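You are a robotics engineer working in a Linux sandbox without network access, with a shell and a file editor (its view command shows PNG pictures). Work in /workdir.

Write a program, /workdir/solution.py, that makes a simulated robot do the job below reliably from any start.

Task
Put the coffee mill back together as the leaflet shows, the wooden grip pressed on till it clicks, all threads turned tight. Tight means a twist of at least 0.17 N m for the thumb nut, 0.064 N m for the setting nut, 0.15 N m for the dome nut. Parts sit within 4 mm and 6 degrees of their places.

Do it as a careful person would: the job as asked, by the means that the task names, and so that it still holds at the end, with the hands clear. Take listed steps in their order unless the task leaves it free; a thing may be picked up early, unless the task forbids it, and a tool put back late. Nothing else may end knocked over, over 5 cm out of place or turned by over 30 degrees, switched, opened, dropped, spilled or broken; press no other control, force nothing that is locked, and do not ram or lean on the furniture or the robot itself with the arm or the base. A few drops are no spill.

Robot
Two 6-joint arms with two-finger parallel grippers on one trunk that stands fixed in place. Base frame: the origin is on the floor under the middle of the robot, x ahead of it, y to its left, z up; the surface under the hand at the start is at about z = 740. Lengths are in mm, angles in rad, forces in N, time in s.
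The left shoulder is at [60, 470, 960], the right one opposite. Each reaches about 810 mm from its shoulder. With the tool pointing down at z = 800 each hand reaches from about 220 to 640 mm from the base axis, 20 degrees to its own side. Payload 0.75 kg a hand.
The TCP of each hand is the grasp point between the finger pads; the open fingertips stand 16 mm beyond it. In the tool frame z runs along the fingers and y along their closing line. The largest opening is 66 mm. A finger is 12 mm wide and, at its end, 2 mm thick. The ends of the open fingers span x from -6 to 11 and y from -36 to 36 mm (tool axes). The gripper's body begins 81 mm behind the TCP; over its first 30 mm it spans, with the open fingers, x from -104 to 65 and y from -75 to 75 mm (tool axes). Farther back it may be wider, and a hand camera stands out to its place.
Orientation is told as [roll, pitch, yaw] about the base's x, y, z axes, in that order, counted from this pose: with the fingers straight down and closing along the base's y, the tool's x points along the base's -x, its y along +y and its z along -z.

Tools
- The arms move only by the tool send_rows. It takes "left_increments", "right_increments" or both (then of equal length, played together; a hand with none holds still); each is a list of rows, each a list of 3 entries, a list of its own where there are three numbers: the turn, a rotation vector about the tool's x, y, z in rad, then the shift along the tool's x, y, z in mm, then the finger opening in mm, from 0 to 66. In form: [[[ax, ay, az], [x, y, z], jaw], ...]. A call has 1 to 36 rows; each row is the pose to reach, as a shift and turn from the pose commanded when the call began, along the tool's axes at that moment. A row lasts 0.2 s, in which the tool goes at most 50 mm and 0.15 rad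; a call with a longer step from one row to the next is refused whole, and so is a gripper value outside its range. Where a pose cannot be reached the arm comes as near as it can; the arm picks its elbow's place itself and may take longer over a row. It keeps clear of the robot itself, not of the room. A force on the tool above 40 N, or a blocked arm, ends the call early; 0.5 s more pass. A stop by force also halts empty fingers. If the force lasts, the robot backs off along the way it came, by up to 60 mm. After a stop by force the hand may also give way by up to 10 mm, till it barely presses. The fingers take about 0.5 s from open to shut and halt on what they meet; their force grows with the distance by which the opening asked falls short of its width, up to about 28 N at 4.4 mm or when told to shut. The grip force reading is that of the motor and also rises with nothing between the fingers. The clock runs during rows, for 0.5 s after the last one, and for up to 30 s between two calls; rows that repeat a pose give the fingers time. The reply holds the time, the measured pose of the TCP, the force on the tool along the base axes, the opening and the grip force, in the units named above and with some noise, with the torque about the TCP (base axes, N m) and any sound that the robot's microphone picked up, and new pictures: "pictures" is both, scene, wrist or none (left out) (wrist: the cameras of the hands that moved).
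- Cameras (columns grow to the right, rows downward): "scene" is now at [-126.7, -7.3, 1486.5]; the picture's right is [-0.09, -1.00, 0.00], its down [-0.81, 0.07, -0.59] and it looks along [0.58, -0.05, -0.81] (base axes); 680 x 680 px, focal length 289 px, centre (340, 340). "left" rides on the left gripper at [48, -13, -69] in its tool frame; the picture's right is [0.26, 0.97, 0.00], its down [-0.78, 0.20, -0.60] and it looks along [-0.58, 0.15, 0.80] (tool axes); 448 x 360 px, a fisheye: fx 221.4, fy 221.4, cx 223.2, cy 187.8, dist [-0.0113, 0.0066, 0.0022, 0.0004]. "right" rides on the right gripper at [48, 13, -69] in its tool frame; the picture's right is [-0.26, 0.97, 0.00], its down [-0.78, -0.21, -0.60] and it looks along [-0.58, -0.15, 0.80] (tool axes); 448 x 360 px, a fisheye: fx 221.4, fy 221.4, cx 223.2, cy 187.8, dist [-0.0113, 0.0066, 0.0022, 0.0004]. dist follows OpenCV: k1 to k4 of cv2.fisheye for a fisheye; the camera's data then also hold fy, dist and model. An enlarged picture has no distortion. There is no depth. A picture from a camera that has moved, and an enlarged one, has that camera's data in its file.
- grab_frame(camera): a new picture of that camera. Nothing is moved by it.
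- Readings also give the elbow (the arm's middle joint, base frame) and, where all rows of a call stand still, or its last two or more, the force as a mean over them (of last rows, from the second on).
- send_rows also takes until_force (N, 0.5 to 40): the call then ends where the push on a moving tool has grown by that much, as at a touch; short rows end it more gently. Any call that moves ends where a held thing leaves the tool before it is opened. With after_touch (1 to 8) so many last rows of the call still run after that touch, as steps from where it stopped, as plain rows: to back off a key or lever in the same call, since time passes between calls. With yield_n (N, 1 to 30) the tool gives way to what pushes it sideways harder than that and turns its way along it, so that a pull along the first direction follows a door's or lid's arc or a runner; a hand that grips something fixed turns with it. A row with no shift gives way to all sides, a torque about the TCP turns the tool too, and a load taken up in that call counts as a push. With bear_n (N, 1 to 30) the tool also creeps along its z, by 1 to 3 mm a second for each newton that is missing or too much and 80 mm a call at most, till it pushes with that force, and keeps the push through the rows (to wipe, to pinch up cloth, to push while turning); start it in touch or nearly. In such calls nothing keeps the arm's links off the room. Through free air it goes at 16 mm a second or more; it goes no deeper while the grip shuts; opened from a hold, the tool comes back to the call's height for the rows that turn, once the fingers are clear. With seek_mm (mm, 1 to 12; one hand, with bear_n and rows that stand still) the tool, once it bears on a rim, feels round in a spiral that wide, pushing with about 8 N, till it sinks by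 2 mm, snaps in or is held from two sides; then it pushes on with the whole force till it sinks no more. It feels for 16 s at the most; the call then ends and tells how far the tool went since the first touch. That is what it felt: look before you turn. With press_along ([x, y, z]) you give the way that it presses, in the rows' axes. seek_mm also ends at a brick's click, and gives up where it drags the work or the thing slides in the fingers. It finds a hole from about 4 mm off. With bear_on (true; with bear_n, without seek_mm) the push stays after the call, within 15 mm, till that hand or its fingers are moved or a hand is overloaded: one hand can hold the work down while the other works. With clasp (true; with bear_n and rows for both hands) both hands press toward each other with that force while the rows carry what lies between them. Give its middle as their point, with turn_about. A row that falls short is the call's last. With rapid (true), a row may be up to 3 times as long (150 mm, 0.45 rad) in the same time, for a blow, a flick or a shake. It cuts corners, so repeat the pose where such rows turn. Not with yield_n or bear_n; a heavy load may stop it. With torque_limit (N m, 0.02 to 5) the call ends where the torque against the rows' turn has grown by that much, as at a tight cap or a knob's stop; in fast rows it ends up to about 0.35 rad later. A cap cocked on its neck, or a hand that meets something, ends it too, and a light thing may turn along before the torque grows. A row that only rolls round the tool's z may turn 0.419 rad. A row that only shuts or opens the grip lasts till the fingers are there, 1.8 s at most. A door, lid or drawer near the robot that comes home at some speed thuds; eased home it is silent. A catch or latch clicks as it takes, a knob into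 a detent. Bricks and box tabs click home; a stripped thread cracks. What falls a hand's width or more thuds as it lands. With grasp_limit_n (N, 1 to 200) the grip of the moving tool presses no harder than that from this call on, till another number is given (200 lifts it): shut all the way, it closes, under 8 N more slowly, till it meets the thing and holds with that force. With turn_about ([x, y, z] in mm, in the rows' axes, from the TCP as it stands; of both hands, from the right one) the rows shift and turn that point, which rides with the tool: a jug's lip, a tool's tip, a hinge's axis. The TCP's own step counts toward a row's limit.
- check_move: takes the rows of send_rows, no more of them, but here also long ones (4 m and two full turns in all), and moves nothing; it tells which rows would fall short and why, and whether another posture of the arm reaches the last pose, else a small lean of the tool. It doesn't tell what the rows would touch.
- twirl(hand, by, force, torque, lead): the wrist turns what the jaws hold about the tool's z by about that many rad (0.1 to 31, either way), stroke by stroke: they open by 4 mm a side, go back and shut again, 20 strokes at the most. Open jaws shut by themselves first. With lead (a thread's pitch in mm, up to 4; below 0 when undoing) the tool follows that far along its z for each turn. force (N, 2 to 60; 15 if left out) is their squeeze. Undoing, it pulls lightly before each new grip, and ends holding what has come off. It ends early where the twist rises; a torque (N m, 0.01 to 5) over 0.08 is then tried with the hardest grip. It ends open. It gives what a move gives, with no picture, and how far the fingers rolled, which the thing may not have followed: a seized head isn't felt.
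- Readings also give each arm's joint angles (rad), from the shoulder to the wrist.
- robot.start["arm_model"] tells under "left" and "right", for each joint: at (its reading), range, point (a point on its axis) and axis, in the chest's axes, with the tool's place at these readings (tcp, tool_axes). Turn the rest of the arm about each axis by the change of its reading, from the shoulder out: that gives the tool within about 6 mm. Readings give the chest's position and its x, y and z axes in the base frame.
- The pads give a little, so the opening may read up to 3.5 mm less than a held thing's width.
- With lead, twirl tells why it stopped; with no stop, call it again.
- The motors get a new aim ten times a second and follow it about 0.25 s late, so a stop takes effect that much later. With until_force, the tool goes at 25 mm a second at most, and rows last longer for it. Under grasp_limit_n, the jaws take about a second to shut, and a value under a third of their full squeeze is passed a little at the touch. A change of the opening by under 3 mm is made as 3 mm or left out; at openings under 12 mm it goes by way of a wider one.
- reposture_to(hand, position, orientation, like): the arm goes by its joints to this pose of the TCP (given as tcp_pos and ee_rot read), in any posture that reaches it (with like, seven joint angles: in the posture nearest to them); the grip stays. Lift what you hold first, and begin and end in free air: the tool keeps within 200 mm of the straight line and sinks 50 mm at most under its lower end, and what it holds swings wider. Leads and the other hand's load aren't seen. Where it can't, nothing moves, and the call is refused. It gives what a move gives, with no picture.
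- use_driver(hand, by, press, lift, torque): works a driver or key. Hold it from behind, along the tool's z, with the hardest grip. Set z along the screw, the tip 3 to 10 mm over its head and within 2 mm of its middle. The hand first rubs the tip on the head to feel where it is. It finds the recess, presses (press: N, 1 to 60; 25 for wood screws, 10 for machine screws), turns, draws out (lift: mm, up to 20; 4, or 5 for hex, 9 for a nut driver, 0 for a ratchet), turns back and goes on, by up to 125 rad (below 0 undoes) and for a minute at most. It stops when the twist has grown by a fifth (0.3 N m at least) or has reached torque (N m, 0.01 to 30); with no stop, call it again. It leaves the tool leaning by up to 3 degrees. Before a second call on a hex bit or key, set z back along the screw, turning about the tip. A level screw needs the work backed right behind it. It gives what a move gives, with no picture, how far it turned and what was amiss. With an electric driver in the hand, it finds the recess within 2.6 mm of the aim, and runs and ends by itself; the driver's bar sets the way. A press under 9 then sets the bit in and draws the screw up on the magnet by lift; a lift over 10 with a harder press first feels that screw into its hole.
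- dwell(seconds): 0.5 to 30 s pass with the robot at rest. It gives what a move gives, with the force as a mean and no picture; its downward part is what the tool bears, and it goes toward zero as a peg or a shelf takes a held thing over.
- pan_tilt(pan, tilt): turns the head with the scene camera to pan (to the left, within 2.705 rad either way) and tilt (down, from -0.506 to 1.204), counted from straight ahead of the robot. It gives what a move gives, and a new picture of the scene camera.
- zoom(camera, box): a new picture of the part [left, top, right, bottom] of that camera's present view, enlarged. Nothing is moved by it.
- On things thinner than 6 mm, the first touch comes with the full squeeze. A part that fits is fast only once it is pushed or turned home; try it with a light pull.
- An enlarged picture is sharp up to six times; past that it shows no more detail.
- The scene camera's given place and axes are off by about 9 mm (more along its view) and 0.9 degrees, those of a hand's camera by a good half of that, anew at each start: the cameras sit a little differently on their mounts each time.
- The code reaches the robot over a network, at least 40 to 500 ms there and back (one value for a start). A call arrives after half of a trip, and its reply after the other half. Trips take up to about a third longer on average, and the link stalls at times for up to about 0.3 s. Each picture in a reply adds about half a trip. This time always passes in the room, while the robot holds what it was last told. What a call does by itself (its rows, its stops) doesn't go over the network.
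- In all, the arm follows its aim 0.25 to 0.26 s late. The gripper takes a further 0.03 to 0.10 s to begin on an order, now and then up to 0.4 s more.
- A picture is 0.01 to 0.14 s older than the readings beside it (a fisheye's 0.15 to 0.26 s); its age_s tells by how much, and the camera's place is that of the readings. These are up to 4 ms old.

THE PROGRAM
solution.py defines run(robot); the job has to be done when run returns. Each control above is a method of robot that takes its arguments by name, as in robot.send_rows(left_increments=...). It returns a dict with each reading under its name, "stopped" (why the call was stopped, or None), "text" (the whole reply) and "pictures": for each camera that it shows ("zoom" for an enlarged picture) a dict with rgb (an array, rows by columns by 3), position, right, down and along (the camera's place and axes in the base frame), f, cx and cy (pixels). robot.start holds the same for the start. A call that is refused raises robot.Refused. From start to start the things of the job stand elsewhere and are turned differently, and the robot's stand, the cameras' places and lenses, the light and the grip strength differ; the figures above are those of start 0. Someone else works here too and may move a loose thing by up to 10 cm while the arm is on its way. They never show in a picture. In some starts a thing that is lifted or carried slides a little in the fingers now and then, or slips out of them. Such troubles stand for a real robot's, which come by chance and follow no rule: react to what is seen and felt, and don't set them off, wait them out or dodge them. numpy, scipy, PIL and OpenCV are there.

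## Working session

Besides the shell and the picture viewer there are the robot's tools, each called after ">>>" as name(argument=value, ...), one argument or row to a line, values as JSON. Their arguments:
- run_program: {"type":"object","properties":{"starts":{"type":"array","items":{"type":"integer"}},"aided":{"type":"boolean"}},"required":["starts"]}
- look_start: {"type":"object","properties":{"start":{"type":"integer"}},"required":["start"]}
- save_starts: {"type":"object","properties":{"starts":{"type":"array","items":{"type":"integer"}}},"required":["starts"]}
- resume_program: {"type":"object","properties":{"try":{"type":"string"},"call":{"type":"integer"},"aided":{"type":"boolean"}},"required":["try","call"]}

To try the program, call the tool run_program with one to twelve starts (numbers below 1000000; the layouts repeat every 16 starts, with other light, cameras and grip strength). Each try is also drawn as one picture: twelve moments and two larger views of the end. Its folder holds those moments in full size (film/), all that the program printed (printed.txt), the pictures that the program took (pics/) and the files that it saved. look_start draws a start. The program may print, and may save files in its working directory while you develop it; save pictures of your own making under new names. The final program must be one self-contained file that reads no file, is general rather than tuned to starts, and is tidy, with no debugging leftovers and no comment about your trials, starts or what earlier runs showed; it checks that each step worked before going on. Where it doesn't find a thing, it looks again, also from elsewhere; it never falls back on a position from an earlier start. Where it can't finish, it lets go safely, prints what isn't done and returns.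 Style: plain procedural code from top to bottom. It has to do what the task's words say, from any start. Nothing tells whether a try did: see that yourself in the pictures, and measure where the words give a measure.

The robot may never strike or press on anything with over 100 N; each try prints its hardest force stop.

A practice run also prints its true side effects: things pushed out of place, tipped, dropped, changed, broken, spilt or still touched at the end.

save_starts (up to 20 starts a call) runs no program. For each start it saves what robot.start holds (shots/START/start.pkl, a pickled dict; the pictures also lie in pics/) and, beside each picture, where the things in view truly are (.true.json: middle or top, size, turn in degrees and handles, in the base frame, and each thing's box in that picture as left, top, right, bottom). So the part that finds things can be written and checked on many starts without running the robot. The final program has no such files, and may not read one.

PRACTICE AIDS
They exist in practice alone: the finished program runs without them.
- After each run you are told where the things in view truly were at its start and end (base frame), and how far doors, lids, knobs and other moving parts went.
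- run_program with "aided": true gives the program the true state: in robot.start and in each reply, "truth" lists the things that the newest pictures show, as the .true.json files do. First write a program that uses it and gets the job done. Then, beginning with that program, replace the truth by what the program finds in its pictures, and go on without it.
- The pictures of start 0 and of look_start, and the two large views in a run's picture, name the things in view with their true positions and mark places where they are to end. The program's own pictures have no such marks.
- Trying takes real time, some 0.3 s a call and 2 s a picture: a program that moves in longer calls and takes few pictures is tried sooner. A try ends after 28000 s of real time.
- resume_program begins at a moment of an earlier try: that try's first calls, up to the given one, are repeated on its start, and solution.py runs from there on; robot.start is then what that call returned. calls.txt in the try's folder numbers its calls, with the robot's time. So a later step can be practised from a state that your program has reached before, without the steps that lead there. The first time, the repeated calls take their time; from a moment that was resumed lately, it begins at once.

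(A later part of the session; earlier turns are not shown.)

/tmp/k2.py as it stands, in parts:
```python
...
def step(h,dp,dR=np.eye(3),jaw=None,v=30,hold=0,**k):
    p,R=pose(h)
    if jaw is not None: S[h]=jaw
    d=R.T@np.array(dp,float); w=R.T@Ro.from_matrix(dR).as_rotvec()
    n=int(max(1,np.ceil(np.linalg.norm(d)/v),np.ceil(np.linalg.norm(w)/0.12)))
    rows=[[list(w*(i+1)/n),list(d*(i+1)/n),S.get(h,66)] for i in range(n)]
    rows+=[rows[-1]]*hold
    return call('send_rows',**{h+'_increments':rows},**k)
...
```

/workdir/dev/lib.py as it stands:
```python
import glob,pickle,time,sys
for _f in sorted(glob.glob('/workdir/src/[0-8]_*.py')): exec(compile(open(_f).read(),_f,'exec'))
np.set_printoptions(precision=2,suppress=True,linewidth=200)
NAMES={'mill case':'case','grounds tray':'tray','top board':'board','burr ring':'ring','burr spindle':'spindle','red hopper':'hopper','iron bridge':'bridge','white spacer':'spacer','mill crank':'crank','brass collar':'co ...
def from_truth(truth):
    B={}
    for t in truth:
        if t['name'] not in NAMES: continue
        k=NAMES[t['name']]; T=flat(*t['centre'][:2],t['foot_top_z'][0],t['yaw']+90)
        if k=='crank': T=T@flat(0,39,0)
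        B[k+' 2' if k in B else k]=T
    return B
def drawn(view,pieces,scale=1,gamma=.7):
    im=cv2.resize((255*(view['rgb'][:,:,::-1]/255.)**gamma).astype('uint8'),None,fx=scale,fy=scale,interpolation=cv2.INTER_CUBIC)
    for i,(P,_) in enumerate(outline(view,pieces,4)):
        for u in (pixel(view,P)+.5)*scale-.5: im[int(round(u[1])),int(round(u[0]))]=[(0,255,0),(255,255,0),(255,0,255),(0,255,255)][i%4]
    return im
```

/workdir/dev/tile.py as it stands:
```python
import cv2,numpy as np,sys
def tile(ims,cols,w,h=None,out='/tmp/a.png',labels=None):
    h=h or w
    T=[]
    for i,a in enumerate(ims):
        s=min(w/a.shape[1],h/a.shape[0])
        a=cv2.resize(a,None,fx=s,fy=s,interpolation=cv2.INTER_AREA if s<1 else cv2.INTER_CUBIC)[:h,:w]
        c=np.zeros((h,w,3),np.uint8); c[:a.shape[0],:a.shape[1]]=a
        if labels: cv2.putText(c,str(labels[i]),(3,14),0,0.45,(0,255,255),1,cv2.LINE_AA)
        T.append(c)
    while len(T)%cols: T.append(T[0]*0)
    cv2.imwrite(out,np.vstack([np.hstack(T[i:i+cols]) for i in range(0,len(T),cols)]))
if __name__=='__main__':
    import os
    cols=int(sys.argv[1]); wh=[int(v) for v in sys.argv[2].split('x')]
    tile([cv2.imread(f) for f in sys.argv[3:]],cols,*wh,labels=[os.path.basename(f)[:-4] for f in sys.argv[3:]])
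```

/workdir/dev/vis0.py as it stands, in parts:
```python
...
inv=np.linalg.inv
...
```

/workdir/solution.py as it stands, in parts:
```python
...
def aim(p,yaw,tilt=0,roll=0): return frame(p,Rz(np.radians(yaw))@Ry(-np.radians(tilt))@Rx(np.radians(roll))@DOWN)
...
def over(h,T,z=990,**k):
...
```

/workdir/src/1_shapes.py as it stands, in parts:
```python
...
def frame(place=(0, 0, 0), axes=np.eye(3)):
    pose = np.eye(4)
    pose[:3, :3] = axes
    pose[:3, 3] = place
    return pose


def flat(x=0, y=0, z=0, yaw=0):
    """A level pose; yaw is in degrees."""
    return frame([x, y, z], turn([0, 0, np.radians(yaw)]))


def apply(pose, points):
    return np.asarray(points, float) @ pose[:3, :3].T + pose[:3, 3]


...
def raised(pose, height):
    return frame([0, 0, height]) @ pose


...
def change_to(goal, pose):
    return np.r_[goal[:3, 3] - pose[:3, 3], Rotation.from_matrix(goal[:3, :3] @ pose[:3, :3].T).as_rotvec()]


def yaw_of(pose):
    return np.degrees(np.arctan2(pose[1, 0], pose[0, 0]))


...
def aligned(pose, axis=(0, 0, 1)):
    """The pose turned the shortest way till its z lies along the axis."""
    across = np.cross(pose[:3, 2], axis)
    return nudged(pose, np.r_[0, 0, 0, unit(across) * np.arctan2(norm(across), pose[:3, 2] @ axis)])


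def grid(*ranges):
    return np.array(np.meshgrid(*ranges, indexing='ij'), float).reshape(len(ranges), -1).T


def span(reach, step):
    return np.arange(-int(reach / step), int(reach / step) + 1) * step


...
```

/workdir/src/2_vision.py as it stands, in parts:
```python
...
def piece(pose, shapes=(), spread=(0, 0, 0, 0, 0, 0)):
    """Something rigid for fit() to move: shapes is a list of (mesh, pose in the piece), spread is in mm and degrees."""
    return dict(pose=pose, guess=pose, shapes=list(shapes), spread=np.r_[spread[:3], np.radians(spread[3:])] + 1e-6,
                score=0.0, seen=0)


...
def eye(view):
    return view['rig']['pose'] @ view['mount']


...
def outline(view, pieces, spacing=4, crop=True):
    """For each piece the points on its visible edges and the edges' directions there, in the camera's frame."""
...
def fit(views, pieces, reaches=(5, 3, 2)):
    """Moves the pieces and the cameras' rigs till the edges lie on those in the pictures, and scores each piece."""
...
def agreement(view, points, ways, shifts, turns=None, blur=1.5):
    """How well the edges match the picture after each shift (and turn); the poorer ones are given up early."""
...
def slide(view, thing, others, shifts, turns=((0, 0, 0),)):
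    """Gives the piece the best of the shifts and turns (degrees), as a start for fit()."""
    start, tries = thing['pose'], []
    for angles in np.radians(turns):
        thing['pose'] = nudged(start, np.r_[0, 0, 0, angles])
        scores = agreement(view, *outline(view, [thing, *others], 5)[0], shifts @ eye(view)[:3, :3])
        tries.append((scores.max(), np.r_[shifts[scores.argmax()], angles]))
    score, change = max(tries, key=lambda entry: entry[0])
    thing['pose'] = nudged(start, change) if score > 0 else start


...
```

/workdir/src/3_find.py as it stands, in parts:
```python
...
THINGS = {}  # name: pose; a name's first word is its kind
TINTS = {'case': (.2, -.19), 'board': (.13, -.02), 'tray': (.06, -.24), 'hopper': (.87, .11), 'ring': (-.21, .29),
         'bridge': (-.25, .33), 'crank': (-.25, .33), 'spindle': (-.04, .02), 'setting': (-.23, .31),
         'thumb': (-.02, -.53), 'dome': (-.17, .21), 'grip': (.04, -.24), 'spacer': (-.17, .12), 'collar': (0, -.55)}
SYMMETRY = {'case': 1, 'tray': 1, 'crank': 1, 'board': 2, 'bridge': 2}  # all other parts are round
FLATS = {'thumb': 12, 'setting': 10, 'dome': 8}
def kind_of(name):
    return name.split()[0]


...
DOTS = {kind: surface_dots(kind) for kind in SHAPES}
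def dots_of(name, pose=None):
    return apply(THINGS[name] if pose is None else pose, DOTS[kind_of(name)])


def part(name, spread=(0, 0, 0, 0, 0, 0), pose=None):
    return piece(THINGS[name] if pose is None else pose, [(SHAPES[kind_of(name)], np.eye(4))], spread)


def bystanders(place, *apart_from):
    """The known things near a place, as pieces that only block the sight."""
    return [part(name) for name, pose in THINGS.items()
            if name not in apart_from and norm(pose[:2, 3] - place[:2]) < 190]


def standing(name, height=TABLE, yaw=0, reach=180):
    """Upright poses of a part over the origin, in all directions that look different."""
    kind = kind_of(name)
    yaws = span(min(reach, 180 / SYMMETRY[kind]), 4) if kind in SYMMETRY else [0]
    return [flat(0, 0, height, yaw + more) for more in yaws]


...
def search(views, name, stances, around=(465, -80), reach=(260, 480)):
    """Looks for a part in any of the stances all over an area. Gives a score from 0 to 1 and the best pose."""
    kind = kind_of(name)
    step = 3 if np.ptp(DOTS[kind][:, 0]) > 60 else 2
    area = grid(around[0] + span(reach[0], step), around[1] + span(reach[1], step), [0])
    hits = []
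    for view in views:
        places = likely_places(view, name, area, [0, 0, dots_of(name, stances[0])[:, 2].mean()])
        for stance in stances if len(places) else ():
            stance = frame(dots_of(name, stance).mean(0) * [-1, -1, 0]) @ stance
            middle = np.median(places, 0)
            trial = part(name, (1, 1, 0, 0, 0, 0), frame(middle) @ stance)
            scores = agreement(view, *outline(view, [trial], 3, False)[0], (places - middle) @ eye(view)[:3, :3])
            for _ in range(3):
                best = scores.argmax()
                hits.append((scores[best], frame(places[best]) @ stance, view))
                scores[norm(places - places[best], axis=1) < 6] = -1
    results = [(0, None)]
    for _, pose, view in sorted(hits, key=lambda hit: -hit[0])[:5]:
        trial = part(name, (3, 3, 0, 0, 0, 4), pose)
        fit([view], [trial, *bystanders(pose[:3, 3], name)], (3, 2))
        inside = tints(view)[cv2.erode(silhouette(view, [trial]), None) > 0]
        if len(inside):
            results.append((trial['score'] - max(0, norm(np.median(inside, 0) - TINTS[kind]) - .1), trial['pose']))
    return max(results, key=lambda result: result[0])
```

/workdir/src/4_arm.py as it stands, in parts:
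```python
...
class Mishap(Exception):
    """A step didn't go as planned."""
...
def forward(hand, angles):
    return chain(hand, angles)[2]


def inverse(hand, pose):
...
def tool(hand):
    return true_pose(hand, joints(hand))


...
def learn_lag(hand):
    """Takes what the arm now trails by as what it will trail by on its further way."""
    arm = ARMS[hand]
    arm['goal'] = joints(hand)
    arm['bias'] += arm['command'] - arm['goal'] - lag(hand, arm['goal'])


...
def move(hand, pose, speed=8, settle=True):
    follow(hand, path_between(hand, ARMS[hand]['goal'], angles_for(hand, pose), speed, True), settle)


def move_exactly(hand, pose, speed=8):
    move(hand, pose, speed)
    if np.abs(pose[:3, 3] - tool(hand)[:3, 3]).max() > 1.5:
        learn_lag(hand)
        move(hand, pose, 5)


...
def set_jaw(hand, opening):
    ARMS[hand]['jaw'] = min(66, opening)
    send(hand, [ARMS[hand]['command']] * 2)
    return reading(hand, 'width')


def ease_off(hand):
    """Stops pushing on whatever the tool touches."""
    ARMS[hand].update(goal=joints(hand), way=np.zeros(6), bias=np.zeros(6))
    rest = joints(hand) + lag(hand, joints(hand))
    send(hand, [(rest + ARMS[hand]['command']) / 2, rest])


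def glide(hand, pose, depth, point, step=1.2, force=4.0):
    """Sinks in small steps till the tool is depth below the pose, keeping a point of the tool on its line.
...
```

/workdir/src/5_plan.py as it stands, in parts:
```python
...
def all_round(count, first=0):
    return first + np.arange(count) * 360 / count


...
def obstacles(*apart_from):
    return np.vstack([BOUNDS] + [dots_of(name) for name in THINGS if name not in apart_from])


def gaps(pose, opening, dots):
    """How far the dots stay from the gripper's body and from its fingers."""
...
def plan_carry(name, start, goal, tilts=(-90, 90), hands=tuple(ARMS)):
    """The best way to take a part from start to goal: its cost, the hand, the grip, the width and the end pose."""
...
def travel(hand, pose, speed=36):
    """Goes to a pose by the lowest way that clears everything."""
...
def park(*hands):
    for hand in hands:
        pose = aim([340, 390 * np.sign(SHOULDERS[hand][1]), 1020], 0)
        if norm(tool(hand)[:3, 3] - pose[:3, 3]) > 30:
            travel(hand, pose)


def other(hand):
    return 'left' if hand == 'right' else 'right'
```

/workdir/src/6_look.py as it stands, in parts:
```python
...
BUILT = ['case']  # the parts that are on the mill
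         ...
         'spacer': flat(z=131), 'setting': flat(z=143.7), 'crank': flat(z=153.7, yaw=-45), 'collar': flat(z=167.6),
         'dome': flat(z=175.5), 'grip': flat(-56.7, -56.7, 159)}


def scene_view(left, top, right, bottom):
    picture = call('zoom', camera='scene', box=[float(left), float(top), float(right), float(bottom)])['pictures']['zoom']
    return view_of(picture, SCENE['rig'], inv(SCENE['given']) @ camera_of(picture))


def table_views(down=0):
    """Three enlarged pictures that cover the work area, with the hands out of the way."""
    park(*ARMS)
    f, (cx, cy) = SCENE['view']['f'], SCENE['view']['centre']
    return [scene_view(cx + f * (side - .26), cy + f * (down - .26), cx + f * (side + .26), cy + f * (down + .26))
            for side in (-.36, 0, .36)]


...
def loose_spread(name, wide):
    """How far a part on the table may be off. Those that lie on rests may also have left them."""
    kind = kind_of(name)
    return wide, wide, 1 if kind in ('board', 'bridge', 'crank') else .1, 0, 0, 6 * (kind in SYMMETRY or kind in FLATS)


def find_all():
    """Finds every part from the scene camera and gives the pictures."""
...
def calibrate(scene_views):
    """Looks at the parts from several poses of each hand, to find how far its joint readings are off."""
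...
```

```bash
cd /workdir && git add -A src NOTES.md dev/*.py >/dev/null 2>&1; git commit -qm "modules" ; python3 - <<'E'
import pickle
L=pickle.load(open('dev/layouts.pkl','rb'))
for t in L[9]: print(t)
E
cat runs/042_start9/printed.txt | tail -30
```

```text
{'name': 'mill case', 'centre': [648.0, -47.0, 812.0], 'size': [128.0, 128.0, 144.0], 'yaw': -96.0, 'tilt': 0, 'foot_top_z': [740.0, 884.0]}
{'name': 'grounds tray', 'centre': [482.0, 36.0, 757.0], 'size': [58.0, 123.0, 34.0], 'yaw': -108.0, 'tilt': 0, 'foot_top_z': [740.0, 774.0]}
{'name': 'top board', 'centre': [643.0, 123.0, 754.0], 'size': [124.0, 124.0, 8.0], 'yaw': -80.0, 'tilt': 0, 'foot_top_z': [750.0, 758.0]}
{'name': 'burr ring', 'centre': [573.0, -170.0, 752.0], 'size': [52.0, 52.0, 25.0], 'yaw': -111.0, 'tilt': 0, 'foot_top_z': [740.0, 765.0]}
{'name': 'burr spindle', 'centre': [566.0, -247.0, 797.0], 'size': [28.0, 28.0, 113.0], 'yaw': -126.0, 'tilt': 0, 'foot_top_z': [740.0, 853.0]}
{'name': 'red hopper', 'centre': [679.0, -197.0, 756.0], 'size': [86.0, 86.0, 32.0], 'yaw': -91.0, 'tilt': 0, 'foot_top_z': [740.0, 772.0]}
{'name': 'iron bridge', 'centre': [411.0, -118.0, 753.0], 'size': [122.0, 18.0, 6.0], 'yaw': -78.0, 'tilt': 0, 'foot_top_z': [750.0, 756.0]}
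{'name': 'white spacer', 'centre': [441.0, 122.0, 746.0], 'size': [16.0, 16.0, 12.0], 'yaw': -88.0, 'tilt': 0, 'foot_top_z': [740.0, 752.0]}
{'name': 'mill crank', 'centre': [358.0, -128.0, 761.0], 'size': [97.0, 19.0, 22.0], 'yaw': -78.0, 'tilt': 0, 'foot_top_z': [750.0, 772.0]}
{'name': 'brass collar', 'centre': [517.0, -272.0, 744.0], 'size': [18.0, 18.0, 8.0], 'yaw': -97.0, 'tilt': 0, 'foot_top_z': [740.0, 748.0]}
{'name': 'thumb nut', 'centre': [371.0, 39.0, 746.0], 'size': [25.0, 25.0, 13.0], 'yaw': -59.0, 'tilt': 0, 'foot_top_z': [740.0, 753.0]}
{'name': 'thumb nut', 'centre': [438.0, 173.0, 746.0], 'size': [25.0, 25.0, 13.0], 'yaw': -93.0, 'tilt': 0, 'foot_top_z': [740.0, 753.0]}
{'name': 'setting nut', 'centre': [540.0, 234.0, 745.0], 'size': [34.0, 34.0, 10.0], 'yaw': -55.0, 'tilt': 0, 'foot_top_z': [740.0, 750.0]}
{'name': 'dome nut', 'centre': [446.0, -229.0, 749.0], 'size': [25.0, 25.0, 19.0], 'yaw': -98.0, 'tilt': 0, 'foot_top_z': [740.0, 759.0]}
{'name': 'wooden grip', 'centre': [543.0, -333.0, 759.0], 'size': [28.0, 28.0, 38.0], 'yaw': -68.0, 'tilt': 0, 'foot_top_z': [740.0, 778.0]}
{'name': 'blue xylophone bar', 'centre': [445.0, 440.0, 745.0], 'size': [131.0, 24.0, 10.0], 'yaw': -92.0, 'tilt': 0, 'foot_top_z': [740.0, 750.0]}
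    [('crank', [272, 13, 888], 11), ('setting', [271, 14, 884], 52), ('spindle', [271, 14, 810], 37)]
swing [ 284.8 -138.9  976.2] err [4.6 0.8 5.1] F [1.3, 0.3, 0.7] w 39.5
[0.651, -0.07, 0.0, 2.395, -1.459, -0.747, 0.873] [ 0.7  0.1  2.2 -1.5 -0.8  0.9]
[ 1.2 -1.2  0.8] 14.8
[ 0.2  0.2 -0.8] 30.8
  T mill crank [279.0, -21.0, 906.0] yaw 6.0 tilt 6 [891.0, 921.0]
call 16
-0.08 17 35 6 | -0.14 17 40 6 | -0.09 16 45 6 | -0.11 16 49 6 | -0.07 17 53 6 | -0.09 16 58 6 | -0.06 16 63 6 | -0.15 17 66 7 | -0.1 16 71 7 | -0.07 16 76 7 | -0.08 16 80 7 | -0.09 16 86 6 | -0.1 17 90 6 | -0.12 16 95 6 | 
0.05 16 92 6 | 0.08 16 87 6 | 0.07 16 83 6 | 0.07 16 78 6 | 0.08 17 73 6 | 0.11 16 69 6 | 0.1 16 64 6 | 0.08 16 59 6 | 0.1 16 55 6 | 0.08 16 50 6 | 0.08 16 46 6 | 0.08 16 41 6 | 0.07 16 36 6 | 0.1 16 32 6 | 
roll q6 -0.45 [272.8  14.  901. ] F [2.0, -2.5, 0.7] Mz -0.03 w 44.5 0.1 t 1056.0

0.06 17 26 6 | 0.07 16 22 6 | 0.07 17 17 6 | 0.08 16 13 6 | 0.09 15 8 6 | 0.07 16 3 6 | 0.07 16 -1 6 | 0.1 17 -6 6 | 0.07 16 -10 6 | 0.09 16 -15 6 | 0.11 16 -19 6 | 0.08 16 -24 6 | 0.08 16 -29 6 | 0.09 15 -32 6 | bash: git: command not found
```

```bash
cd /workdir && head -40 runs/014_start9/printed.txt | cut -c1-260; sed -n 1,30p runs/014_start9/calls.txt | cut -c1-200; cat dev/lay.py | head -40; cat dev/plantest2.py | head -50
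```

```text
== case right 107 az84/t50 az-180/t50
trim (0, array([ 0.1,  0. , -0.6, -0.2,  0.1, -0. ]))
at (0, array([-0.3,  1.1, -0.6,  0.2, -0. ,  0.2]))
w 7.6
 [590.  -50.3 839.4] err [ -5.1  -2.7 -30.6] F [11.8, 6.2, -11.1] w 7.6
  T mill case [640.0, -51.0, 819.0] yaw -6.0 tilt 3 [742.0, 895.0]
STOP stopped in row 9 (right hand): the arm was blocked; the commanded pose is now the measured one
 [587.5 -52.6 841.9] err [0. 0. 0.] F [1.5, 1.1, -2.3] w 7.6
  T mill case [637.0, -53.0, 819.0] yaw -6.0 tilt 5 [740.0, 899.0]
[ 0.  25.8 11.5 -5.   0.8  0. ]
 [309.1 -55.5 886.4] err [  0.6  -2.9 -13.5] F [8.0, 8.2, -7.2] w 7.6
[-2.9  8.4 14.4 15.2  7.7 -7.5]
  T mill case [260.0, 1.0, 836.0] yaw 90.0 tilt 2 [762.0, 910.0]
 [268.5 -51.7 829.2] err [ 0.   1.4 11. ] F [-2.0, -3.7, 9.8] w 8.0
  T mill case [260.0, 2.0, 812.0] yaw 90.0 tilt 0 [740.0, 884.0]
open [272.4 -47.4 832.1] err [3.9 4.4 2.8] F [1.0, 0.9, -2.2] w 17.9
  T mill case [265.0, 4.0, 812.0] yaw 91.0 tilt 0 [740.0, 884.0]
call 35
== board left 82 az10/t35 az-89/t35
trim (0, array([-0.6,  0.3, -5. ,  0.2,  0.4,  0.2]))
at (0, array([-0.3, -0.3,  0.1,  0. , -0. , -0. ]))
w 39.9
  T top board [640.0, 122.0, 788.0] yaw 10.0 tilt 1 [783.0, 794.0]
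  T top board [264.0, 3.0, 911.0] yaw -89.0 tilt 0 [907.0, 916.0]
held off [0.7 0.5 0. ]
trim (6, array([-0.1, -0.4, -4. ,  0.2,  0. , -0.1]))
  T top board [264.0, 4.0, 887.0] yaw -90.0 tilt 0 [882.0, 891.0]
call 59
down [307.9   8.  896.8] err [ 1.2 -1.1  3.6] F [-0.1, 0.0, 1.4] w 39.9
  T top board [266.0, 3.0, 879.0] yaw -89.0 tilt 0 [875.0, 884.0]
1 0.8 s reposture_to
2 1.6 s reposture_to
3 6.8 s send_rows
4 13.1 s send_rows
5 14.2 s pan_tilt
6 14.4 s grab_frame
7 22.2 s send_rows
8 24.0 s send_rows
9 25.4 s send_rows
10 26.8 s send_rows
11 27.9 s send_rows
12 29.1 s send_rows
13 29.2 s grab_frame
14 31.6 s send_rows
15 31.8 s grab_frame
16 34.1 s send_rows
17 34.2 s grab_frame
18 42.1 s send_rows
19 43.9 s send_rows
20 46.0 s send_rows
21 47.6 s send_rows
22 47.7 s grab_frame
23 50.8 s send_rows
24 50.9 s grab_frame
25 51.9 s send_rows
26 53.2 s send_rows
27 55.2 s send_rows
28 57.4 s send_rows
29 58.2 s reposture_to
30 58.3 s grab_frame
from models import *
import glob,pickle
from tile import tile
def truth(s):
    T=[]
    fs=glob.glob(f'/workdir/runs/00[78]_start{s}/data.pkl')
    if fs:
        S,L=pickle.load(open(fs[0],'rb')); return [x for x in S if x['tag']=='full'][0]['truth']
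    for f in glob.glob(f'/workdir/shots/{s}/**/*.true.json',recursive=True):
        j=json.load(open(f)); j=j if isinstance(j,list) else j.get('things',j)
        for t in j:
            if not any(t['name']==u['name'] and t['centre']==u['centre'] for u in T): T.append(t)
    return T
if __name__=='__main__':
  ims=[];A={}
  for s in range(16):
    im=np.full((400,500,3),255,'uint8'); px=lambda P:np.c_[250-P[:,1]*.55,400-(P[:,0]-120)*.55].astype(np.int32)
    A[s]=truth(s)
    for b in from_truth(A[s]):
        m=build(b['kind']); u=px(apply(b['T'],m['V']))
        cv2.polylines(im,[cv2.convexHull(u)],True,(0,0,200) if b['kind']=='spindle' else (0,0,0)); 
        cv2.putText(im,b['kind'][:3],tuple(map(int,u.mean(0)+[6,0])),0,.35,(200,0,0))
    for y in(-470,470): cv2.circle(im,tuple(map(int,px(np.array([[60,y]]))[0])),int(590*.55),(0,160,0))
    cv2.polylines(im,[px(np.array([[185,-500],[185,500]]))],False,(0,0,0)); cv2.polylines(im,[px(np.array([[236,-64],[236,64],[364,64],[364,-64]]))],True,(0,160,255))
    ims.append(im)
  pickle.dump(A,open('layouts.pkl','wb'))
  tile(ims,4,500,400,labels=[str(i) for i in range(16)])
  print({s:len(from_truth(A[s])) for s in A})
src=open('/workdir/solution.py').read(); exec(src[:src.index('def main')]); exec(open('/workdir/src/x_plan.py').read())
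A=pickle.load(open('/workdir/dev/layouts.pkl','rb'))
for s in range(16):
    B={}
    for b in from_truth(A[s]): B[b['kind']+('2' if b['kind'] in B else '')]=b['T']
    P=np.vstack([apply(t,DOTS[k.strip('2')]) for k,t in B.items() if k not in('board','case','tray')]+[FIXED]); X=B['board']; own=apply(X,DOTS['board'])
    o=[]
    for al in(0,10,20):
        best=[]
        for a in range(0,360,90):
          for d in{al,-al}:
            far=62/np.cos(np.radians(d)); w=far-20.4
            for y in(0,180):
              for t in range(20,62,3):
                r=np.radians(t); T=X@flat(0,0,0,np.radians(a+d))@aim([0,-far+w/2,5*np.cos(r)+8.5*abs(np.sin(r))],y,t)@frame([-3,0,-11])
                q=ik('left',T)
                if q is not None: best.append((round(max(q[1]-1.418,.3-q[2]),2),t,q[1].round(2),q[2].round(2),round(clearance(T,w+14,P),1),round(clearance(T,w+14,own),1)))
        o.append(' '.join(map(str,min(best))) if best else None)
    print(s,np.hypot(*(X[:2,3]-[60,470])).round(),np.degrees(rotvec(X)[2]).round(),o)
```

```bash
cd /workdir && mkdir -p backup && cp -r src backup/src_a && python3 - <<'E'
import re
p='src/3_find.py'; s=open(p).read()
s=s.replace("""        if len(inside):
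            results.append((trial['score'] - max(0, norm(np.median(inside, 0) - TINTS[kind]) - .1), trial['pose']))""","""        taken = any(norm(pose[:2, 3] - trial['pose'][:2, 3]) < 12 for other, pose in THINGS.items()
                    if other != name and kind_of(other) != 'rest')
        if len(inside) and not taken:
            results.append((trial['score'] - max(0, norm(np.median(inside, 0) - TINTS[kind]) - .1), trial['pose']))""")
open(p,'w').write(s)
p='src/2_vision.py'; s=open(p).read()
s=s.replace("""        scores = agreement(view, *outline(view, [thing, *others], 5)[0], shifts @ eye(view)[:3, :3])
""","""        scores = agreement(view, *outline(view, [thing, *others], 8)[0], shifts @ eye(view)[:3, :3], blur=2.2)
""")
open(p,'w').write(s)
E
cat >> src/6_look.py <<'E'

def close_view(hand, dots):
    middle = (dots.min(0) + dots.max(0)) / 2
    return hand_view(hand, middle, norm(dots - middle, axis=1).max() + 14)


def locate(hand, name):
    """Finds a loose part in a close picture from the hand, and tells whether it is about where it was."""
    kind, view = kind_of(name), close_view(hand, dots_of(name))
    thing, others = part(name, loose_spread(name, 3)), bystanders(THINGS[name][:3, 3], name)
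    yaws = span(180 / FLATS[kind], 6) if kind in FLATS else span(3 * (kind in SYMMETRY), 1.5)
    slide(view, thing, others, grid(span(12, .6), span(12, .6), [0]), grid([0], [0], yaws))
    fit([view], [thing, *others])
    if thing['score'] > .5:
        THINGS[name] = thing['pose']
    return thing['score'] > .5


def find_again(name):
    """Looks for a loose part from the scene camera: first near where it was, then all over."""
    heights = (TABLE, TABLE + 10) if name in ('board', 'bridge', 'crank') else (TABLE,)
    stances = [stance for height in heights for stance in standing(name, height)]
    for down in (0, .1, -.06):
        views = table_views(down)
        for area in ((THINGS[name][:2, 3], (150, 150)), ()):
            score, pose = search(views, name, stances, *area)
            if score > .55:
                THINGS[name] = pose
                return
    raise Mishap(f'the {name} is nowhere to be seen')


def locate_load(hand):
    """Finds how the held part sits in the fingers."""
    arm, pinch = ARMS[hand], frame([3, 0, 9])
    view = close_view(hand, dots_of(arm['held'], tool(hand) @ inv(arm['grip'])))
    view.update(rig=piece(np.eye(4)), screens=view['screens'][:2])
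    load = piece(pinch, [(SHAPES[kind_of(arm['held'])], inv(arm['grip'] @ pinch))], (2, .3, 1, 1, 3, 2))
    slide(view, load, [], grid(span(7, .5), span(1, .5), span(6, 1)), grid([0], span(6, 3), [0]))
    load['guess'] = frame(load['pose'][:3, 3] * [1, 0, 1])
    fit([view], [load])
    if load['score'] < .4:
        raise Mishap(f'the {arm["held"]} does not sit in the fingers as it should')
    arm['grip'] = arm['grip'] @ pinch @ inv(load['pose'])


def seat_of(name, yaw=None):
    """The pose in which a part belongs on the mill; a round part may have another yaw."""
    seat = THINGS['case'] @ SEATS[name]
    return seat if yaw is None else seat @ flat(yaw=yaw - yaw_of(seat))


def locate_mill(view):
    """Fits the mill to a picture, first as a whole and then part by part. Gives the parts' pieces."""
    within = {name: inv(THINGS['case']) @ THINGS[name] for name in BUILT}
    mill = piece(flat(*THINGS['case'][:2, 3], TABLE, yaw_of(THINGS['case'])),
                 [(SHAPES[kind_of(name)], pose) for name, pose in within.items()], (4, 4, 1.5, .3, .3, 2))
    slide(view, mill, [], grid(span(10, .7), span(10, .7), [0]), grid([0], [0], span(3, 1.5)))
    fit([view], [mill], (5, 3))
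    if mill['score'] < .35:
        raise Mishap('the mill is not where it was')
    pieces = {name: part(name, PLAY[kind_of(name)], mill['pose'] @ pose) for name, pose in within.items()}
    THINGS['case'] = mill['pose']
    for name, thing in pieces.items():
        thing['guess'] = seat_of(name, yaw_of(thing['pose']))
    fit([view], list(pieces.values()))
    THINGS.update({name: thing['pose'] for name, thing in pieces.items()})
    return pieces

E
python3 - <<'E'
p='/workdir/src/6_look.py'; s=open(p).read()
s=s.replace("""         'dome': flat(z=175.5), 'grip': flat(-56.7, -56.7, 159)}
""","""         'dome': flat(z=175.5), 'grip': flat(-56.7, -56.7, 159)}
PLAY = {kind: (aside, aside, up, lean, lean, yaw) for kind, (aside, up, lean, yaw) in {  # in mm and degrees
    'case': (.3, .1, .02, .2), 'board': (.6, .1, .1, .6), 'tray': (1.5, .2, .2, .5), 'ring': (.8, .15, .2, 0),
    'spindle': (1, .2, 1, 0), 'hopper': (1.2, .2, .3, 0), 'bridge': (.6, .3, .4, .6), 'thumb': (.4, 4, .3, 8),
    'spacer': (1, .3, 1, 0), 'setting': (1, 4, 1, 8), 'crank': (1.2, .7, 5, 4), 'collar': (1.5, 1, 4, 0),
    'dome': (1.5, 4, 1.5, 8), 'grip': (5, 6, 5, 0)}.items()}
""")
open(p,'w').write(s)
E
cat > src/7_handle.py <<'E'

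# ---------------------------------------------------------------- taking and leaving parts

WORK = {}  # where the mill is put together, within reach of both hands


def take(hand, name, grip, width):
    """Grips the part over which the hand hovers."""
    arm, pose = ARMS[hand], THINGS[name] @ grip
    move_exactly(hand, raised(pose, 26))
    move_exactly(hand, pose, 6)
    held = set_jaw(hand, 0)
    if not width - 4.5 < held < width + 2.5 or held < .7:
        set_jaw(hand, width + 14)
        move(hand, raised(pose, 45))
        raise Mishap(f'the fingers did not close on the {name} as they should')
    arm.update(held=name, grip=grip, width=held)


def let_go(hand, rise=50):
    arm = ARMS[hand]
    ease_off(hand)
    pose = tool(hand)
    THINGS[arm['held']], arm['held'] = pose @ inv(arm['grip']), None
    set_jaw(hand, arm['width'] + 12)
    learn_lag(hand)
    if rise:
        move(hand, raised(pose, rise), 10)


def set_down(hand, pose):
    """Stands the held part on the table."""
    arm = ARMS[hand]
    name, goal = arm['held'], pose @ arm['grip']
    travel(hand, raised(goal, 50), 20 if name == 'case' else 30)
    learn_lag(hand)
    move_exactly(hand, raised(goal, 14))
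    glide(hand, goal, -1, [0, 0, 10], 2.5, 8 if name == 'case' else 3)
    let_go(hand)
    THINGS[name] = aligned(THINGS[name], pose[:3, 2])
    THINGS[name][2, 3] = pose[2, 3]
    if not locate(hand, name):
        find_again(name)


def in_the_way(name, pose):
    """Whether a part stands where the mill is to be built, or where the tray goes into it."""
    x, y, _ = apply(inv(WORK['spot']), dots_of(name, pose)).T
    return ((np.abs(x) < 115) & (np.abs(y) < 115) | (x < 0) & (np.abs(y) < 62) & (x > -290)).any()


def spare_spot(name, goal, tilts):
    """A free place on the table to which a part can be brought, and from which it can be brought to the goal."""
    others = cKDTree(obstacles(name)[:, :2])
    yaws = all_round(12) if kind_of(name) in SYMMETRY else [0]
    spots = [flat(x, y, TABLE, yaw) for x, y, yaw in grid(range(260, 521, 20), span(300, 20), yaws)]

    def detour(spot):
        return (norm(spot[:2, 3] - THINGS[name][:2, 3]) + 2 * norm(spot[:2, 3] - goal[:2, 3])
                + 60 * norm(change_to(goal, spot)[3:]) ** 2 + 60 * norm(change_to(THINGS[name], spot)[3:]) ** 2)

    for room in (45, 25, 12):
        free = (spot for spot in sorted(spots, key=detour) if not in_the_way(name, spot)
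                and others.query(dots_of(name, spot)[::7, :2], distance_upper_bound=room)[0].min() > room)
        for _, spot in zip(range(40), free):
            if plan_carry(name, spot, goal, tilts) and plan_carry(name, THINGS[name], spot):
                return spot
    raise Mishap(f'no hand can bring the {name} to its place')


def put_aside(name, goal, tilts=(-90, 90)):
    hand, end = grasp(name, spare_spot(name, goal, tilts))
    move(hand, raised(tool(hand), 40))
    set_down(hand, end)


def grasp(name, goal, tilts=(-90, 90)):
    """Grips a part so that it can be brought to the goal. Gives the hand and the pose in which the part will arrive."""
    for _ in range(6):
        plan = plan_carry(name, THINGS[name], goal, tilts)
        if not plan:
            put_aside(name, goal, tilts)
            continue
        _, hand, grip, width, end = plan
        expected = THINGS[name]
        park(other(hand))
        ARMS[hand]['jaw'] = min(66, max(width, 28) + 14)
        travel(hand, raised(expected @ grip, 45))
        if not locate(hand, name):
            find_again(name)
        elif norm(THINGS[name][:3, 3] - expected[:3, 3]) < 5:
            ARMS[hand]['jaw'] = min(66, width + 14)
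            take(hand, name, grip, width)
            return hand, end
    raise Mishap(f'the {name} could not be gripped')

E
cat > src/8_job.py <<'E'

# ---------------------------------------------------------------- the leaflet's steps

# What each part goes onto, how high above its seat it meets that, and how high above its seat it is let go.
ENTRIES = {'board': ('case', 58.5, 1), 'ring': ('board', 19.5, 4.5), 'spindle': ('ring', 28, 1),
           'hopper': ('ring', 5, 1), 'bridge': ('spindle', 58, 1), 'thumb': ('case', 12.5, 7),
           'spacer': ('spindle', 52, 2), 'setting': ('spindle', 39.5, 8), 'crank': ('spindle', 29.5, 1),
           'collar': ('spindle', 15.5, 3), 'dome': ('spindle', 7.5, 6), 'grip': ('crank', 15.7, 6)}
TRAY_IN_HAND = flat(-50, 0, 11.5)  # as far as the tray goes into the case with the fingers on it
TRAY_TILTS = (35, 43)


def tilts_for(name):
    return (0, 0) if kind_of(name) in (*FLATS, 'grip') else TRAY_TILTS if name == 'tray' else (-90, 90)


def bring_case():
    """Clears a place near the robot and stands the case there, with its front toward the right arm."""
    fixed = cKDTree(np.vstack([dots_of(name)[:, :2] for name in ('rest 2', 'bridge', 'crank')]))
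    spots = [flat(262, y, TABLE, 90) for y in range(0, 50, 8)]
    WORK['spot'] = max(spots, key=lambda spot: min(40, fixed.query(dots_of('case', spot)[:, :2])[0].min()))
    for name in sorted(SEATS, key=lambda name: name == 'tray'):
        goal = WORK['spot'] @ (TRAY_IN_HAND if name == 'tray' else SEATS[name])
        if name not in ('case', 'bridge', 'crank') and in_the_way(name, THINGS[name]):
            put_aside(name, goal, tilts_for(name))
    hand, end = grasp('case', WORK['spot'])
    start, others = THINGS['case'], cKDTree(obstacles('case'))
    shifts = [step for step in grid(range(-120, 1, 8), span(48, 8), [0])
              if norm((start[:3, 3] + step - SHOULDERS[hand])[:2]) < 672]
    nearer = max(shifts, key=lambda step: min(15, others.query(dots_of('case')[::5] + step)[0].min()) - norm(step) / 20)
    move(hand, frame(nearer + [0, 0, 20]) @ tool(hand))  # at full stretch the arm is too weak to lift it
    for _ in range(2):
        learn_lag(hand)
        move(hand, raised(tool(hand), 25))
    learn_lag(hand)
    set_down(hand, end)


def entry_of(name, yaw):
    """The pose in which a part meets what it goes onto."""
    host, height, _ = ENTRIES[kind_of(name)]
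    seat = raised(seat_of(name, yaw), height)
    if host == 'crank':
        return frame(apply(THINGS[host], [0, -80.2, 21]), aligned(seat, THINGS[host][:3, 2])[:3, :3])
    if host != 'case':
        seat[:2, 3] = apply(THINGS[host], [0, 0, DOTS[host][:, 2].max()])[:2]
    return aligned(seat)


def lower_on(hand, name, yaw):
    """Lowers the held part onto the mill as far as it goes freely."""
    arm, (host, height, last) = ARMS[hand], ENTRIES[kind_of(name)]
    clear = max(30, THINGS['spindle'][2, 3] + 125 - entry_of(name, yaw)[2, 3]) if name == 'hopper' else 30
    for aside in ((0, 0), (0, 0), (.8, 0), (-.8, 0), (0, .8), (0, -.8), (1.1, 1.1), (-1.1, -1.1)):
        hover = raised(entry_of(name, yaw), clear) @ arm['grip']
        travel(hand, frame(-14 * hover[:3, 0] * [1, 1, 0]) @ hover, 30)
        learn_lag(hand)
        locate_load(hand)
        if name != 'board':  # it hides the case
            locate_mill(hand_view(hand, raised(entry_of(name, yaw), -15)[:3, 3], 55))
        pose = frame([*aside, 0]) @ entry_of(name, yaw) @ arm['grip']
        point = inv(arm['grip'])[:3, 3]
        move_exactly(hand, raised(pose, clear - 6))
        move(hand, raised(pose, 11), 6, settle=False)
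        if glide(hand, pose, min(4, height - last), point, force=3):
            if name == 'bridge':
                glide(hand, pose, 25, point, 2.5)
                pose[:2, 3] += seat_of(name)[:2, 3] - apply(pose, point)[:2]
                glide(hand, pose, 44, point)
            if glide(hand, pose, height - last, point, 2.5) or name == 'board':
                return
        ease_off(hand)
        move(hand, raised(pose, clear))
    raise Mishap(f'the {name} does not go onto the {host}')


def put_on(name):
    """Fetches a part and lowers it onto the mill. Gives the hand, which still holds it."""
    hand, end = grasp(name, raised(seat_of(name), ENTRIES[kind_of(name)][2]), tilts_for(name))
    move(hand, raised(tool(hand), 40), 10)
    lower_on(hand, name, yaw_of(end))
    return hand


def add(name):
    hand = put_on(name)
    let_go(hand, max(50, ENTRIES[name][1] + 20))
    BUILT.append(name)
    THINGS[name] = seat_of(name, yaw_of(THINGS[name]))
    if locate_mill(hand_view(hand, dots_of(name).mean(0), 65))[name]['score'] < .4:
        raise Mishap(f'the {name} does not sit in its place')


def add_board():
    hand, grip, _, end = plan_carry('board', THINGS['board'], seat_of('board'))[1:]
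    park(other(hand))
    travel(hand, raised(end @ grip, 90))
    locate_mill(hand_view(hand))
    add('board')


def add_tray():
    hand, _ = grasp('tray', THINGS['case'] @ TRAY_IN_HAND, TRAY_TILTS)
    arm = ARMS[hand]
    move(hand, raised(tool(hand), 40), 10)
    travel(hand, THINGS['case'] @ flat(-145, 0, 30) @ arm['grip'], 30)
    learn_lag(hand)
    locate_load(hand)
    locate_mill(hand_view(hand))
    case = aligned(THINGS['case'])
    move_exactly(hand, case @ flat(-135, 0, 12) @ arm['grip'])
    for x in (-124, -108, -80, -50):
        move_exactly(hand, case @ flat(x, 0, 11.5) @ arm['grip'], 5)
    let_go(hand, 0)
    BUILT.append('tray')
    push = case @ aim([-58, 0, 24], 0, 43) @ frame([1, 0, -16])
    move(hand, frame(-62 * case[:3, 0]) @ push)
    set_jaw(hand, 32)
    move_exactly(hand, frame(-45 * case[:3, 0]) @ push)
    move(hand, frame(4 * case[:3, 0]) @ push, 4)
    move(hand, frame(-70 * case[:3, 0] + [0, 0, 30]) @ push, 12)
    set_jaw(hand, 66)
    THINGS['tray'] = seat_of('tray')
    if locate_mill(hand_view(hand))['tray']['score'] < .4:
        raise Mishap('the tray does not sit in its place')


def get_ready():
    for hand in ARMS:
        anchor(hand)
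    calibrate(find_all())


STEPS = [('finding the parts', get_ready), ('case', bring_case), ('top board', add_board), ('tray', add_tray),
         ('burr ring', add, 'ring'), ('spindle', add, 'spindle'), ('hopper', add, 'hopper'),
         ('bridge', add, 'bridge')]


def run(robot):
    ROBOT.update(link=robot, now=robot.start)
    for number, (_, step, *arguments) in enumerate(STEPS):
        try:
            step(*arguments)
        except Mishap as mishap:
            print(f'Stopped, as {mishap}. Not done: ' + ', '.join(title for title, *_ in STEPS[number:]))
            break
    park(*ARMS)
E
cat > dev/mock.py <<'E'
"""Logic test with a perfect robot."""
import sys; exec(open('/workdir/dev/lib.py').read())
LAY=pickle.load(open('/workdir/dev/layouts.pkl','rb'))
CLK=[0,0]
def desc(T): return f"az{np.degrees(np.arctan2(T[1,1],T[0,1]))-90:.0f}/t{-np.degrees(np.arcsin(T[2,0])):.0f}"
Q={}
def joints(hand): return Q[hand].copy()
def reading(hand,what): return {'width':ARMS[hand]['jaw'] or WID[0],'force':[0,0,0],'moment':[0,0,0]}[what]
WID=[0]
def lag(h,q): return np.zeros(6)
def anchor(h): ARMS[h].update(goal=joints(h),command=joints(h))
def send(hand,commands,**k):
    P=[forward(hand,q) for q in [ARMS[hand]['command'],*commands]]
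    for a,b,q in zip(P,P[1:],commands):
        d=change_to(b,a)
        if norm(d[:3])>50 or norm(d[3:])>.15 and norm(d[:3])>.01: print('  ROW TOO LONG',d)
    Cq=np.array(commands)
    if Cq[:,1].max()>1.41 or Cq[:,2].min()<.25 or Cq[:,4].min()<.15 or np.abs(Cq[:,5]).max()>2.85 or np.abs(Cq[:,3]).max()>2.6: print('  LIMIT',hand,Cq.min(0),Cq.max(0))
    ARMS[hand]['command']=Q[hand]=commands[-1]; CLK[0]+=len(commands)*.2+.8; CLK[1]+=1
    dots=obstacles(ARMS[hand]['held'],CUR[0])[::2]
    g=min(min(gaps(p,reading(hand,'width'),dots)) for p in P[::2]) if CHECK else 9
    if g<1: print('  NEAR',hand,CUR[0],round(g,1),P[-1][:3,3])
CHECK='c' in sys.argv; CUR=[None]
def hand_view(*a): CLK[0]+=4
def locate(*a): CLK[0]+=4; return True
def locate_load(*a): CLK[0]+=4
def locate_mill(v): return {n:dict(score=1,pose=THINGS[n]) for n in BUILT}
_take=take
def take(hand,name,grip,width):
    CUR[0]=name; WID[0]=width-1; print(f' {name}:{hand[0]}:{desc(THINGS[name]@grip)}',end=''); _take(hand,name,grip,width)
_lg=let_go
def let_go(hand,*a):
    n=ARMS[hand]['held']; _lg(hand,*a); print('>'+desc(tool(hand)),end='')
    if THINGS[n][2,3]<745: print(f'@{THINGS[n][0,3]:.0f},{THINGS[n][1,3]:.0f},{yaw_of(THINGS[n]):.0f}',end='')
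for s in [int(a) for a in sys.argv[1:] if a.isdigit()] or range(16):
    t=time.time(); CLK[:]=0,0; THINGS.clear(); THINGS.update(from_truth(LAY[s])); BUILT[:]=['case']
    for i,n in enumerate(n for n in SEATS if n not in THINGS): THINGS[n]=flat(330+50*i,-430,TABLE); print('(no',n,')',end='')
    THINGS['rest'] = THINGS['board'] @ flat(z=-10); THINGS['rest 2'] = THINGS['bridge'] @ flat(-27, 0, -10)
    for h in ARMS: Q[h]=inverse(h,aim([340,390*np.sign(SHOULDERS[h][1]),1020],0)); anchor(h); ARMS[h].update(held=None,jaw=66)
    print('==',s,end='')
    try:
        for _,f,*a in STEPS[1:8]: f(*a)
        for n in ['thumb','thumb 2','spacer','setting','crank','collar','dome','grip']:
            hand=put_on(n); let_go(hand,70); BUILT.append(n); THINGS[n]=seat_of(n)
    except Mishap as e: print('\n   MISHAP',e)
    print(f'\n   sim {CLK[0]:.0f}s calls {CLK[1]} cpu {time.time()-t:.0f}')
E
cd dev && time python3 mock.py 0 9 c
```

```text
== 0 thumb:l:az-4/t-0>az-45/t-0@340,180,-60 case:r:az-1/t24>az-270/t24@262,48,90 board:l:az-18/t35>az-90/t35 tray:l:az-165/t-0>az-90/t0@420,60,90 tray:r:az90/t43>az-270/t43 ring:r:az27/t-0>az45/t-0 spindle:r:az32/t12>az75/t12 hopper:r:az-67/t-0>az45/t-0 bridge:r:az82/t-0>az0/t-0 thumb:l:az-75/t-0>az-15/t-0 thumb 2:l:az-24/t-0>az-45/t0 spacer:l:az-28/t-0>az0/t-0 setting:l:az-37/t-0>az-54/t-0 crank:r:az82/t-0>az-225/t-0 collar:r:az9/t12>az75/t12 dome:r:az-1/t12>az-248/t12@400,0,135  NEAR left dome -1.7 [400.   0. 803.]
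 dome:l:az-68/t0  NEAR left dome -1.7 [400.   0. 784.]
  NEAR left dome -1.7 [400.   0. 798.]
  NEAR left dome -1.7 [267.36  35.07 971.  ]
>az-67/t0 grip:r:az54/t-0>az60/t-0
   sim 1130s calls 517 cpu 7
== 9 thumb:l:az-14/t-0>az-45/t-0@340,160,-0 case:r:az-6/t50>az-270/t50@262,24,90 board:l:az10/t24>az-90/t24 tray:l:az-18/t12>az30/t12@480,40,30 tray:r:az30/t43>az-270/t43 ring:r:az-36/t12>az15/t12 spindle:r:az24/t-0>az75/t0 hopper:r:az-61/t-0>az45/t-0 bridge:r:az-258/t-0>az0/t-0 thumb:l:az-75/t-0>az-15/t-0 thumb 2:l:az-48/t-0>az-45/t-0 spacer:l:az-43/t-0>az0/t-0 setting:l:az-37/t-0>az-54/t-0 crank:r:az-258/t-0>az-225/t0 collar:r:az23/t-0>az75/t0 dome:r:az14/t-0>az68/t0 grip:r:az22/t-0>az60/t-0
   sim 1087s calls 499 cpu 6
real	0m13.418s
user	0m13.453s
sys	0m0.072s
```

```bash
cd /workdir/dev && (python3 mock.py 1 2 3 4 5 6 7 c > /tmp/m1.txt & python3 mock.py 8 10 11 12 13 14 15 c > /tmp/m2.txt; wait); cat /tmp/m1.txt /tmp/m2.txt | sed 's/t-0/0/g; s/az//g; s/\/t/\//g' | cut -c1-700
```

```text
== 1 tray:l:-6/0>0/0@440,0,-0 case:r:83/43>-180/43@262,-0,90== 8 case:r:-7/24>-270/24@262,0,90 board:l:17/24>-90/24 tray:l:-186/12>-90/12@420,20,90 tray:r:-270/43>-270/43 ring:r:-206/-12>45/-12 spindle:r:26/0>60/0 hopper:r:-59/0>45/0 bridge:r:68/0>0/0 thumb:l:-46/0>-15/0 thumb 2:l:-34/0>-45/0 spacer:l:-33/0>-0/0 setting:l:-26/0>-54/0 crank:r:68/0>-225/0 collar:r:8/0>60/0 dome:r:44/0>68/0 grip:r:12/0>60/0
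   sim 1035s calls 482 cpu 6
== 10 tray:r:13/0>-270/0@420,-20,90 case:r:-6/35>-270/35@262,-0,90 board:l:20/35>-90/35 tray:r:-270/43>-270/43 ring:r:-211/0>45/0 spindle:r:29/0>60/0 hopper:r:-62/0>45/0 bridge:r:65/0>0/0 thumb:l:-52/0>-15/0 thumb 2:l:-13/0>-45/0 spacer:l:-34/0>0/0 setting:l:-30/0>-54/0 crank:r:65/0>-225/0 collar:r:26/0>60/0 dome:r:5/0>68/0 grip:r:1/24>75/24@400,-80,75 grip:r:60/0  NEAR right grip -0.8 [400. -80. 799.]
  NEAR right grip -0.8 [400. -80. 773.]
  NEAR right grip -0.8 [400. -80. 813.]
  NEAR right grip -0.7 [325.71 -44.59 977.7 ]
>60/0
   sim 1075s calls 498 cpu 7
== 11 case:r:-90/-35>0/-35@262,0,90Traceback (most recent call last):
  File "/workdir/dev/mock.py", line 42, in <module>
    for _,f,*a in STEPS[1:8]: f(*a)
                              ~^^^^
  File "/workdir/src/8_job.py", line 95, in add_board
    hand, grip, _, end = plan_carry('board', THINGS['board'], seat_of('board'))[1:]
                         ~~~~~~~~~~~~~~~~~~~~~~~~~~~~~~~~~~~~~~~~~~~~~~~~~~~~~~^^^^
TypeError: 'NoneType' object is not subscriptable
Traceback (most recent call last):
  File "/workdir/dev/mock.py", line 42, in <module>
    for _,f,*a in STEPS[1:8]: f(*a)
                              ~^^^^
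  File "/workdir/src/8_job.py", line 95, in add_board
    hand, grip, _, end = plan_carry('board', THINGS['board'], seat_of('board'))[1:]
                         ~~~~~~~~~~~~~~~~~~~~~~~~~~~~~~~~~~~~~~~~~~~~~~~~~~~~~~^^^^
TypeError: 'NoneType' object is not subscriptable
```

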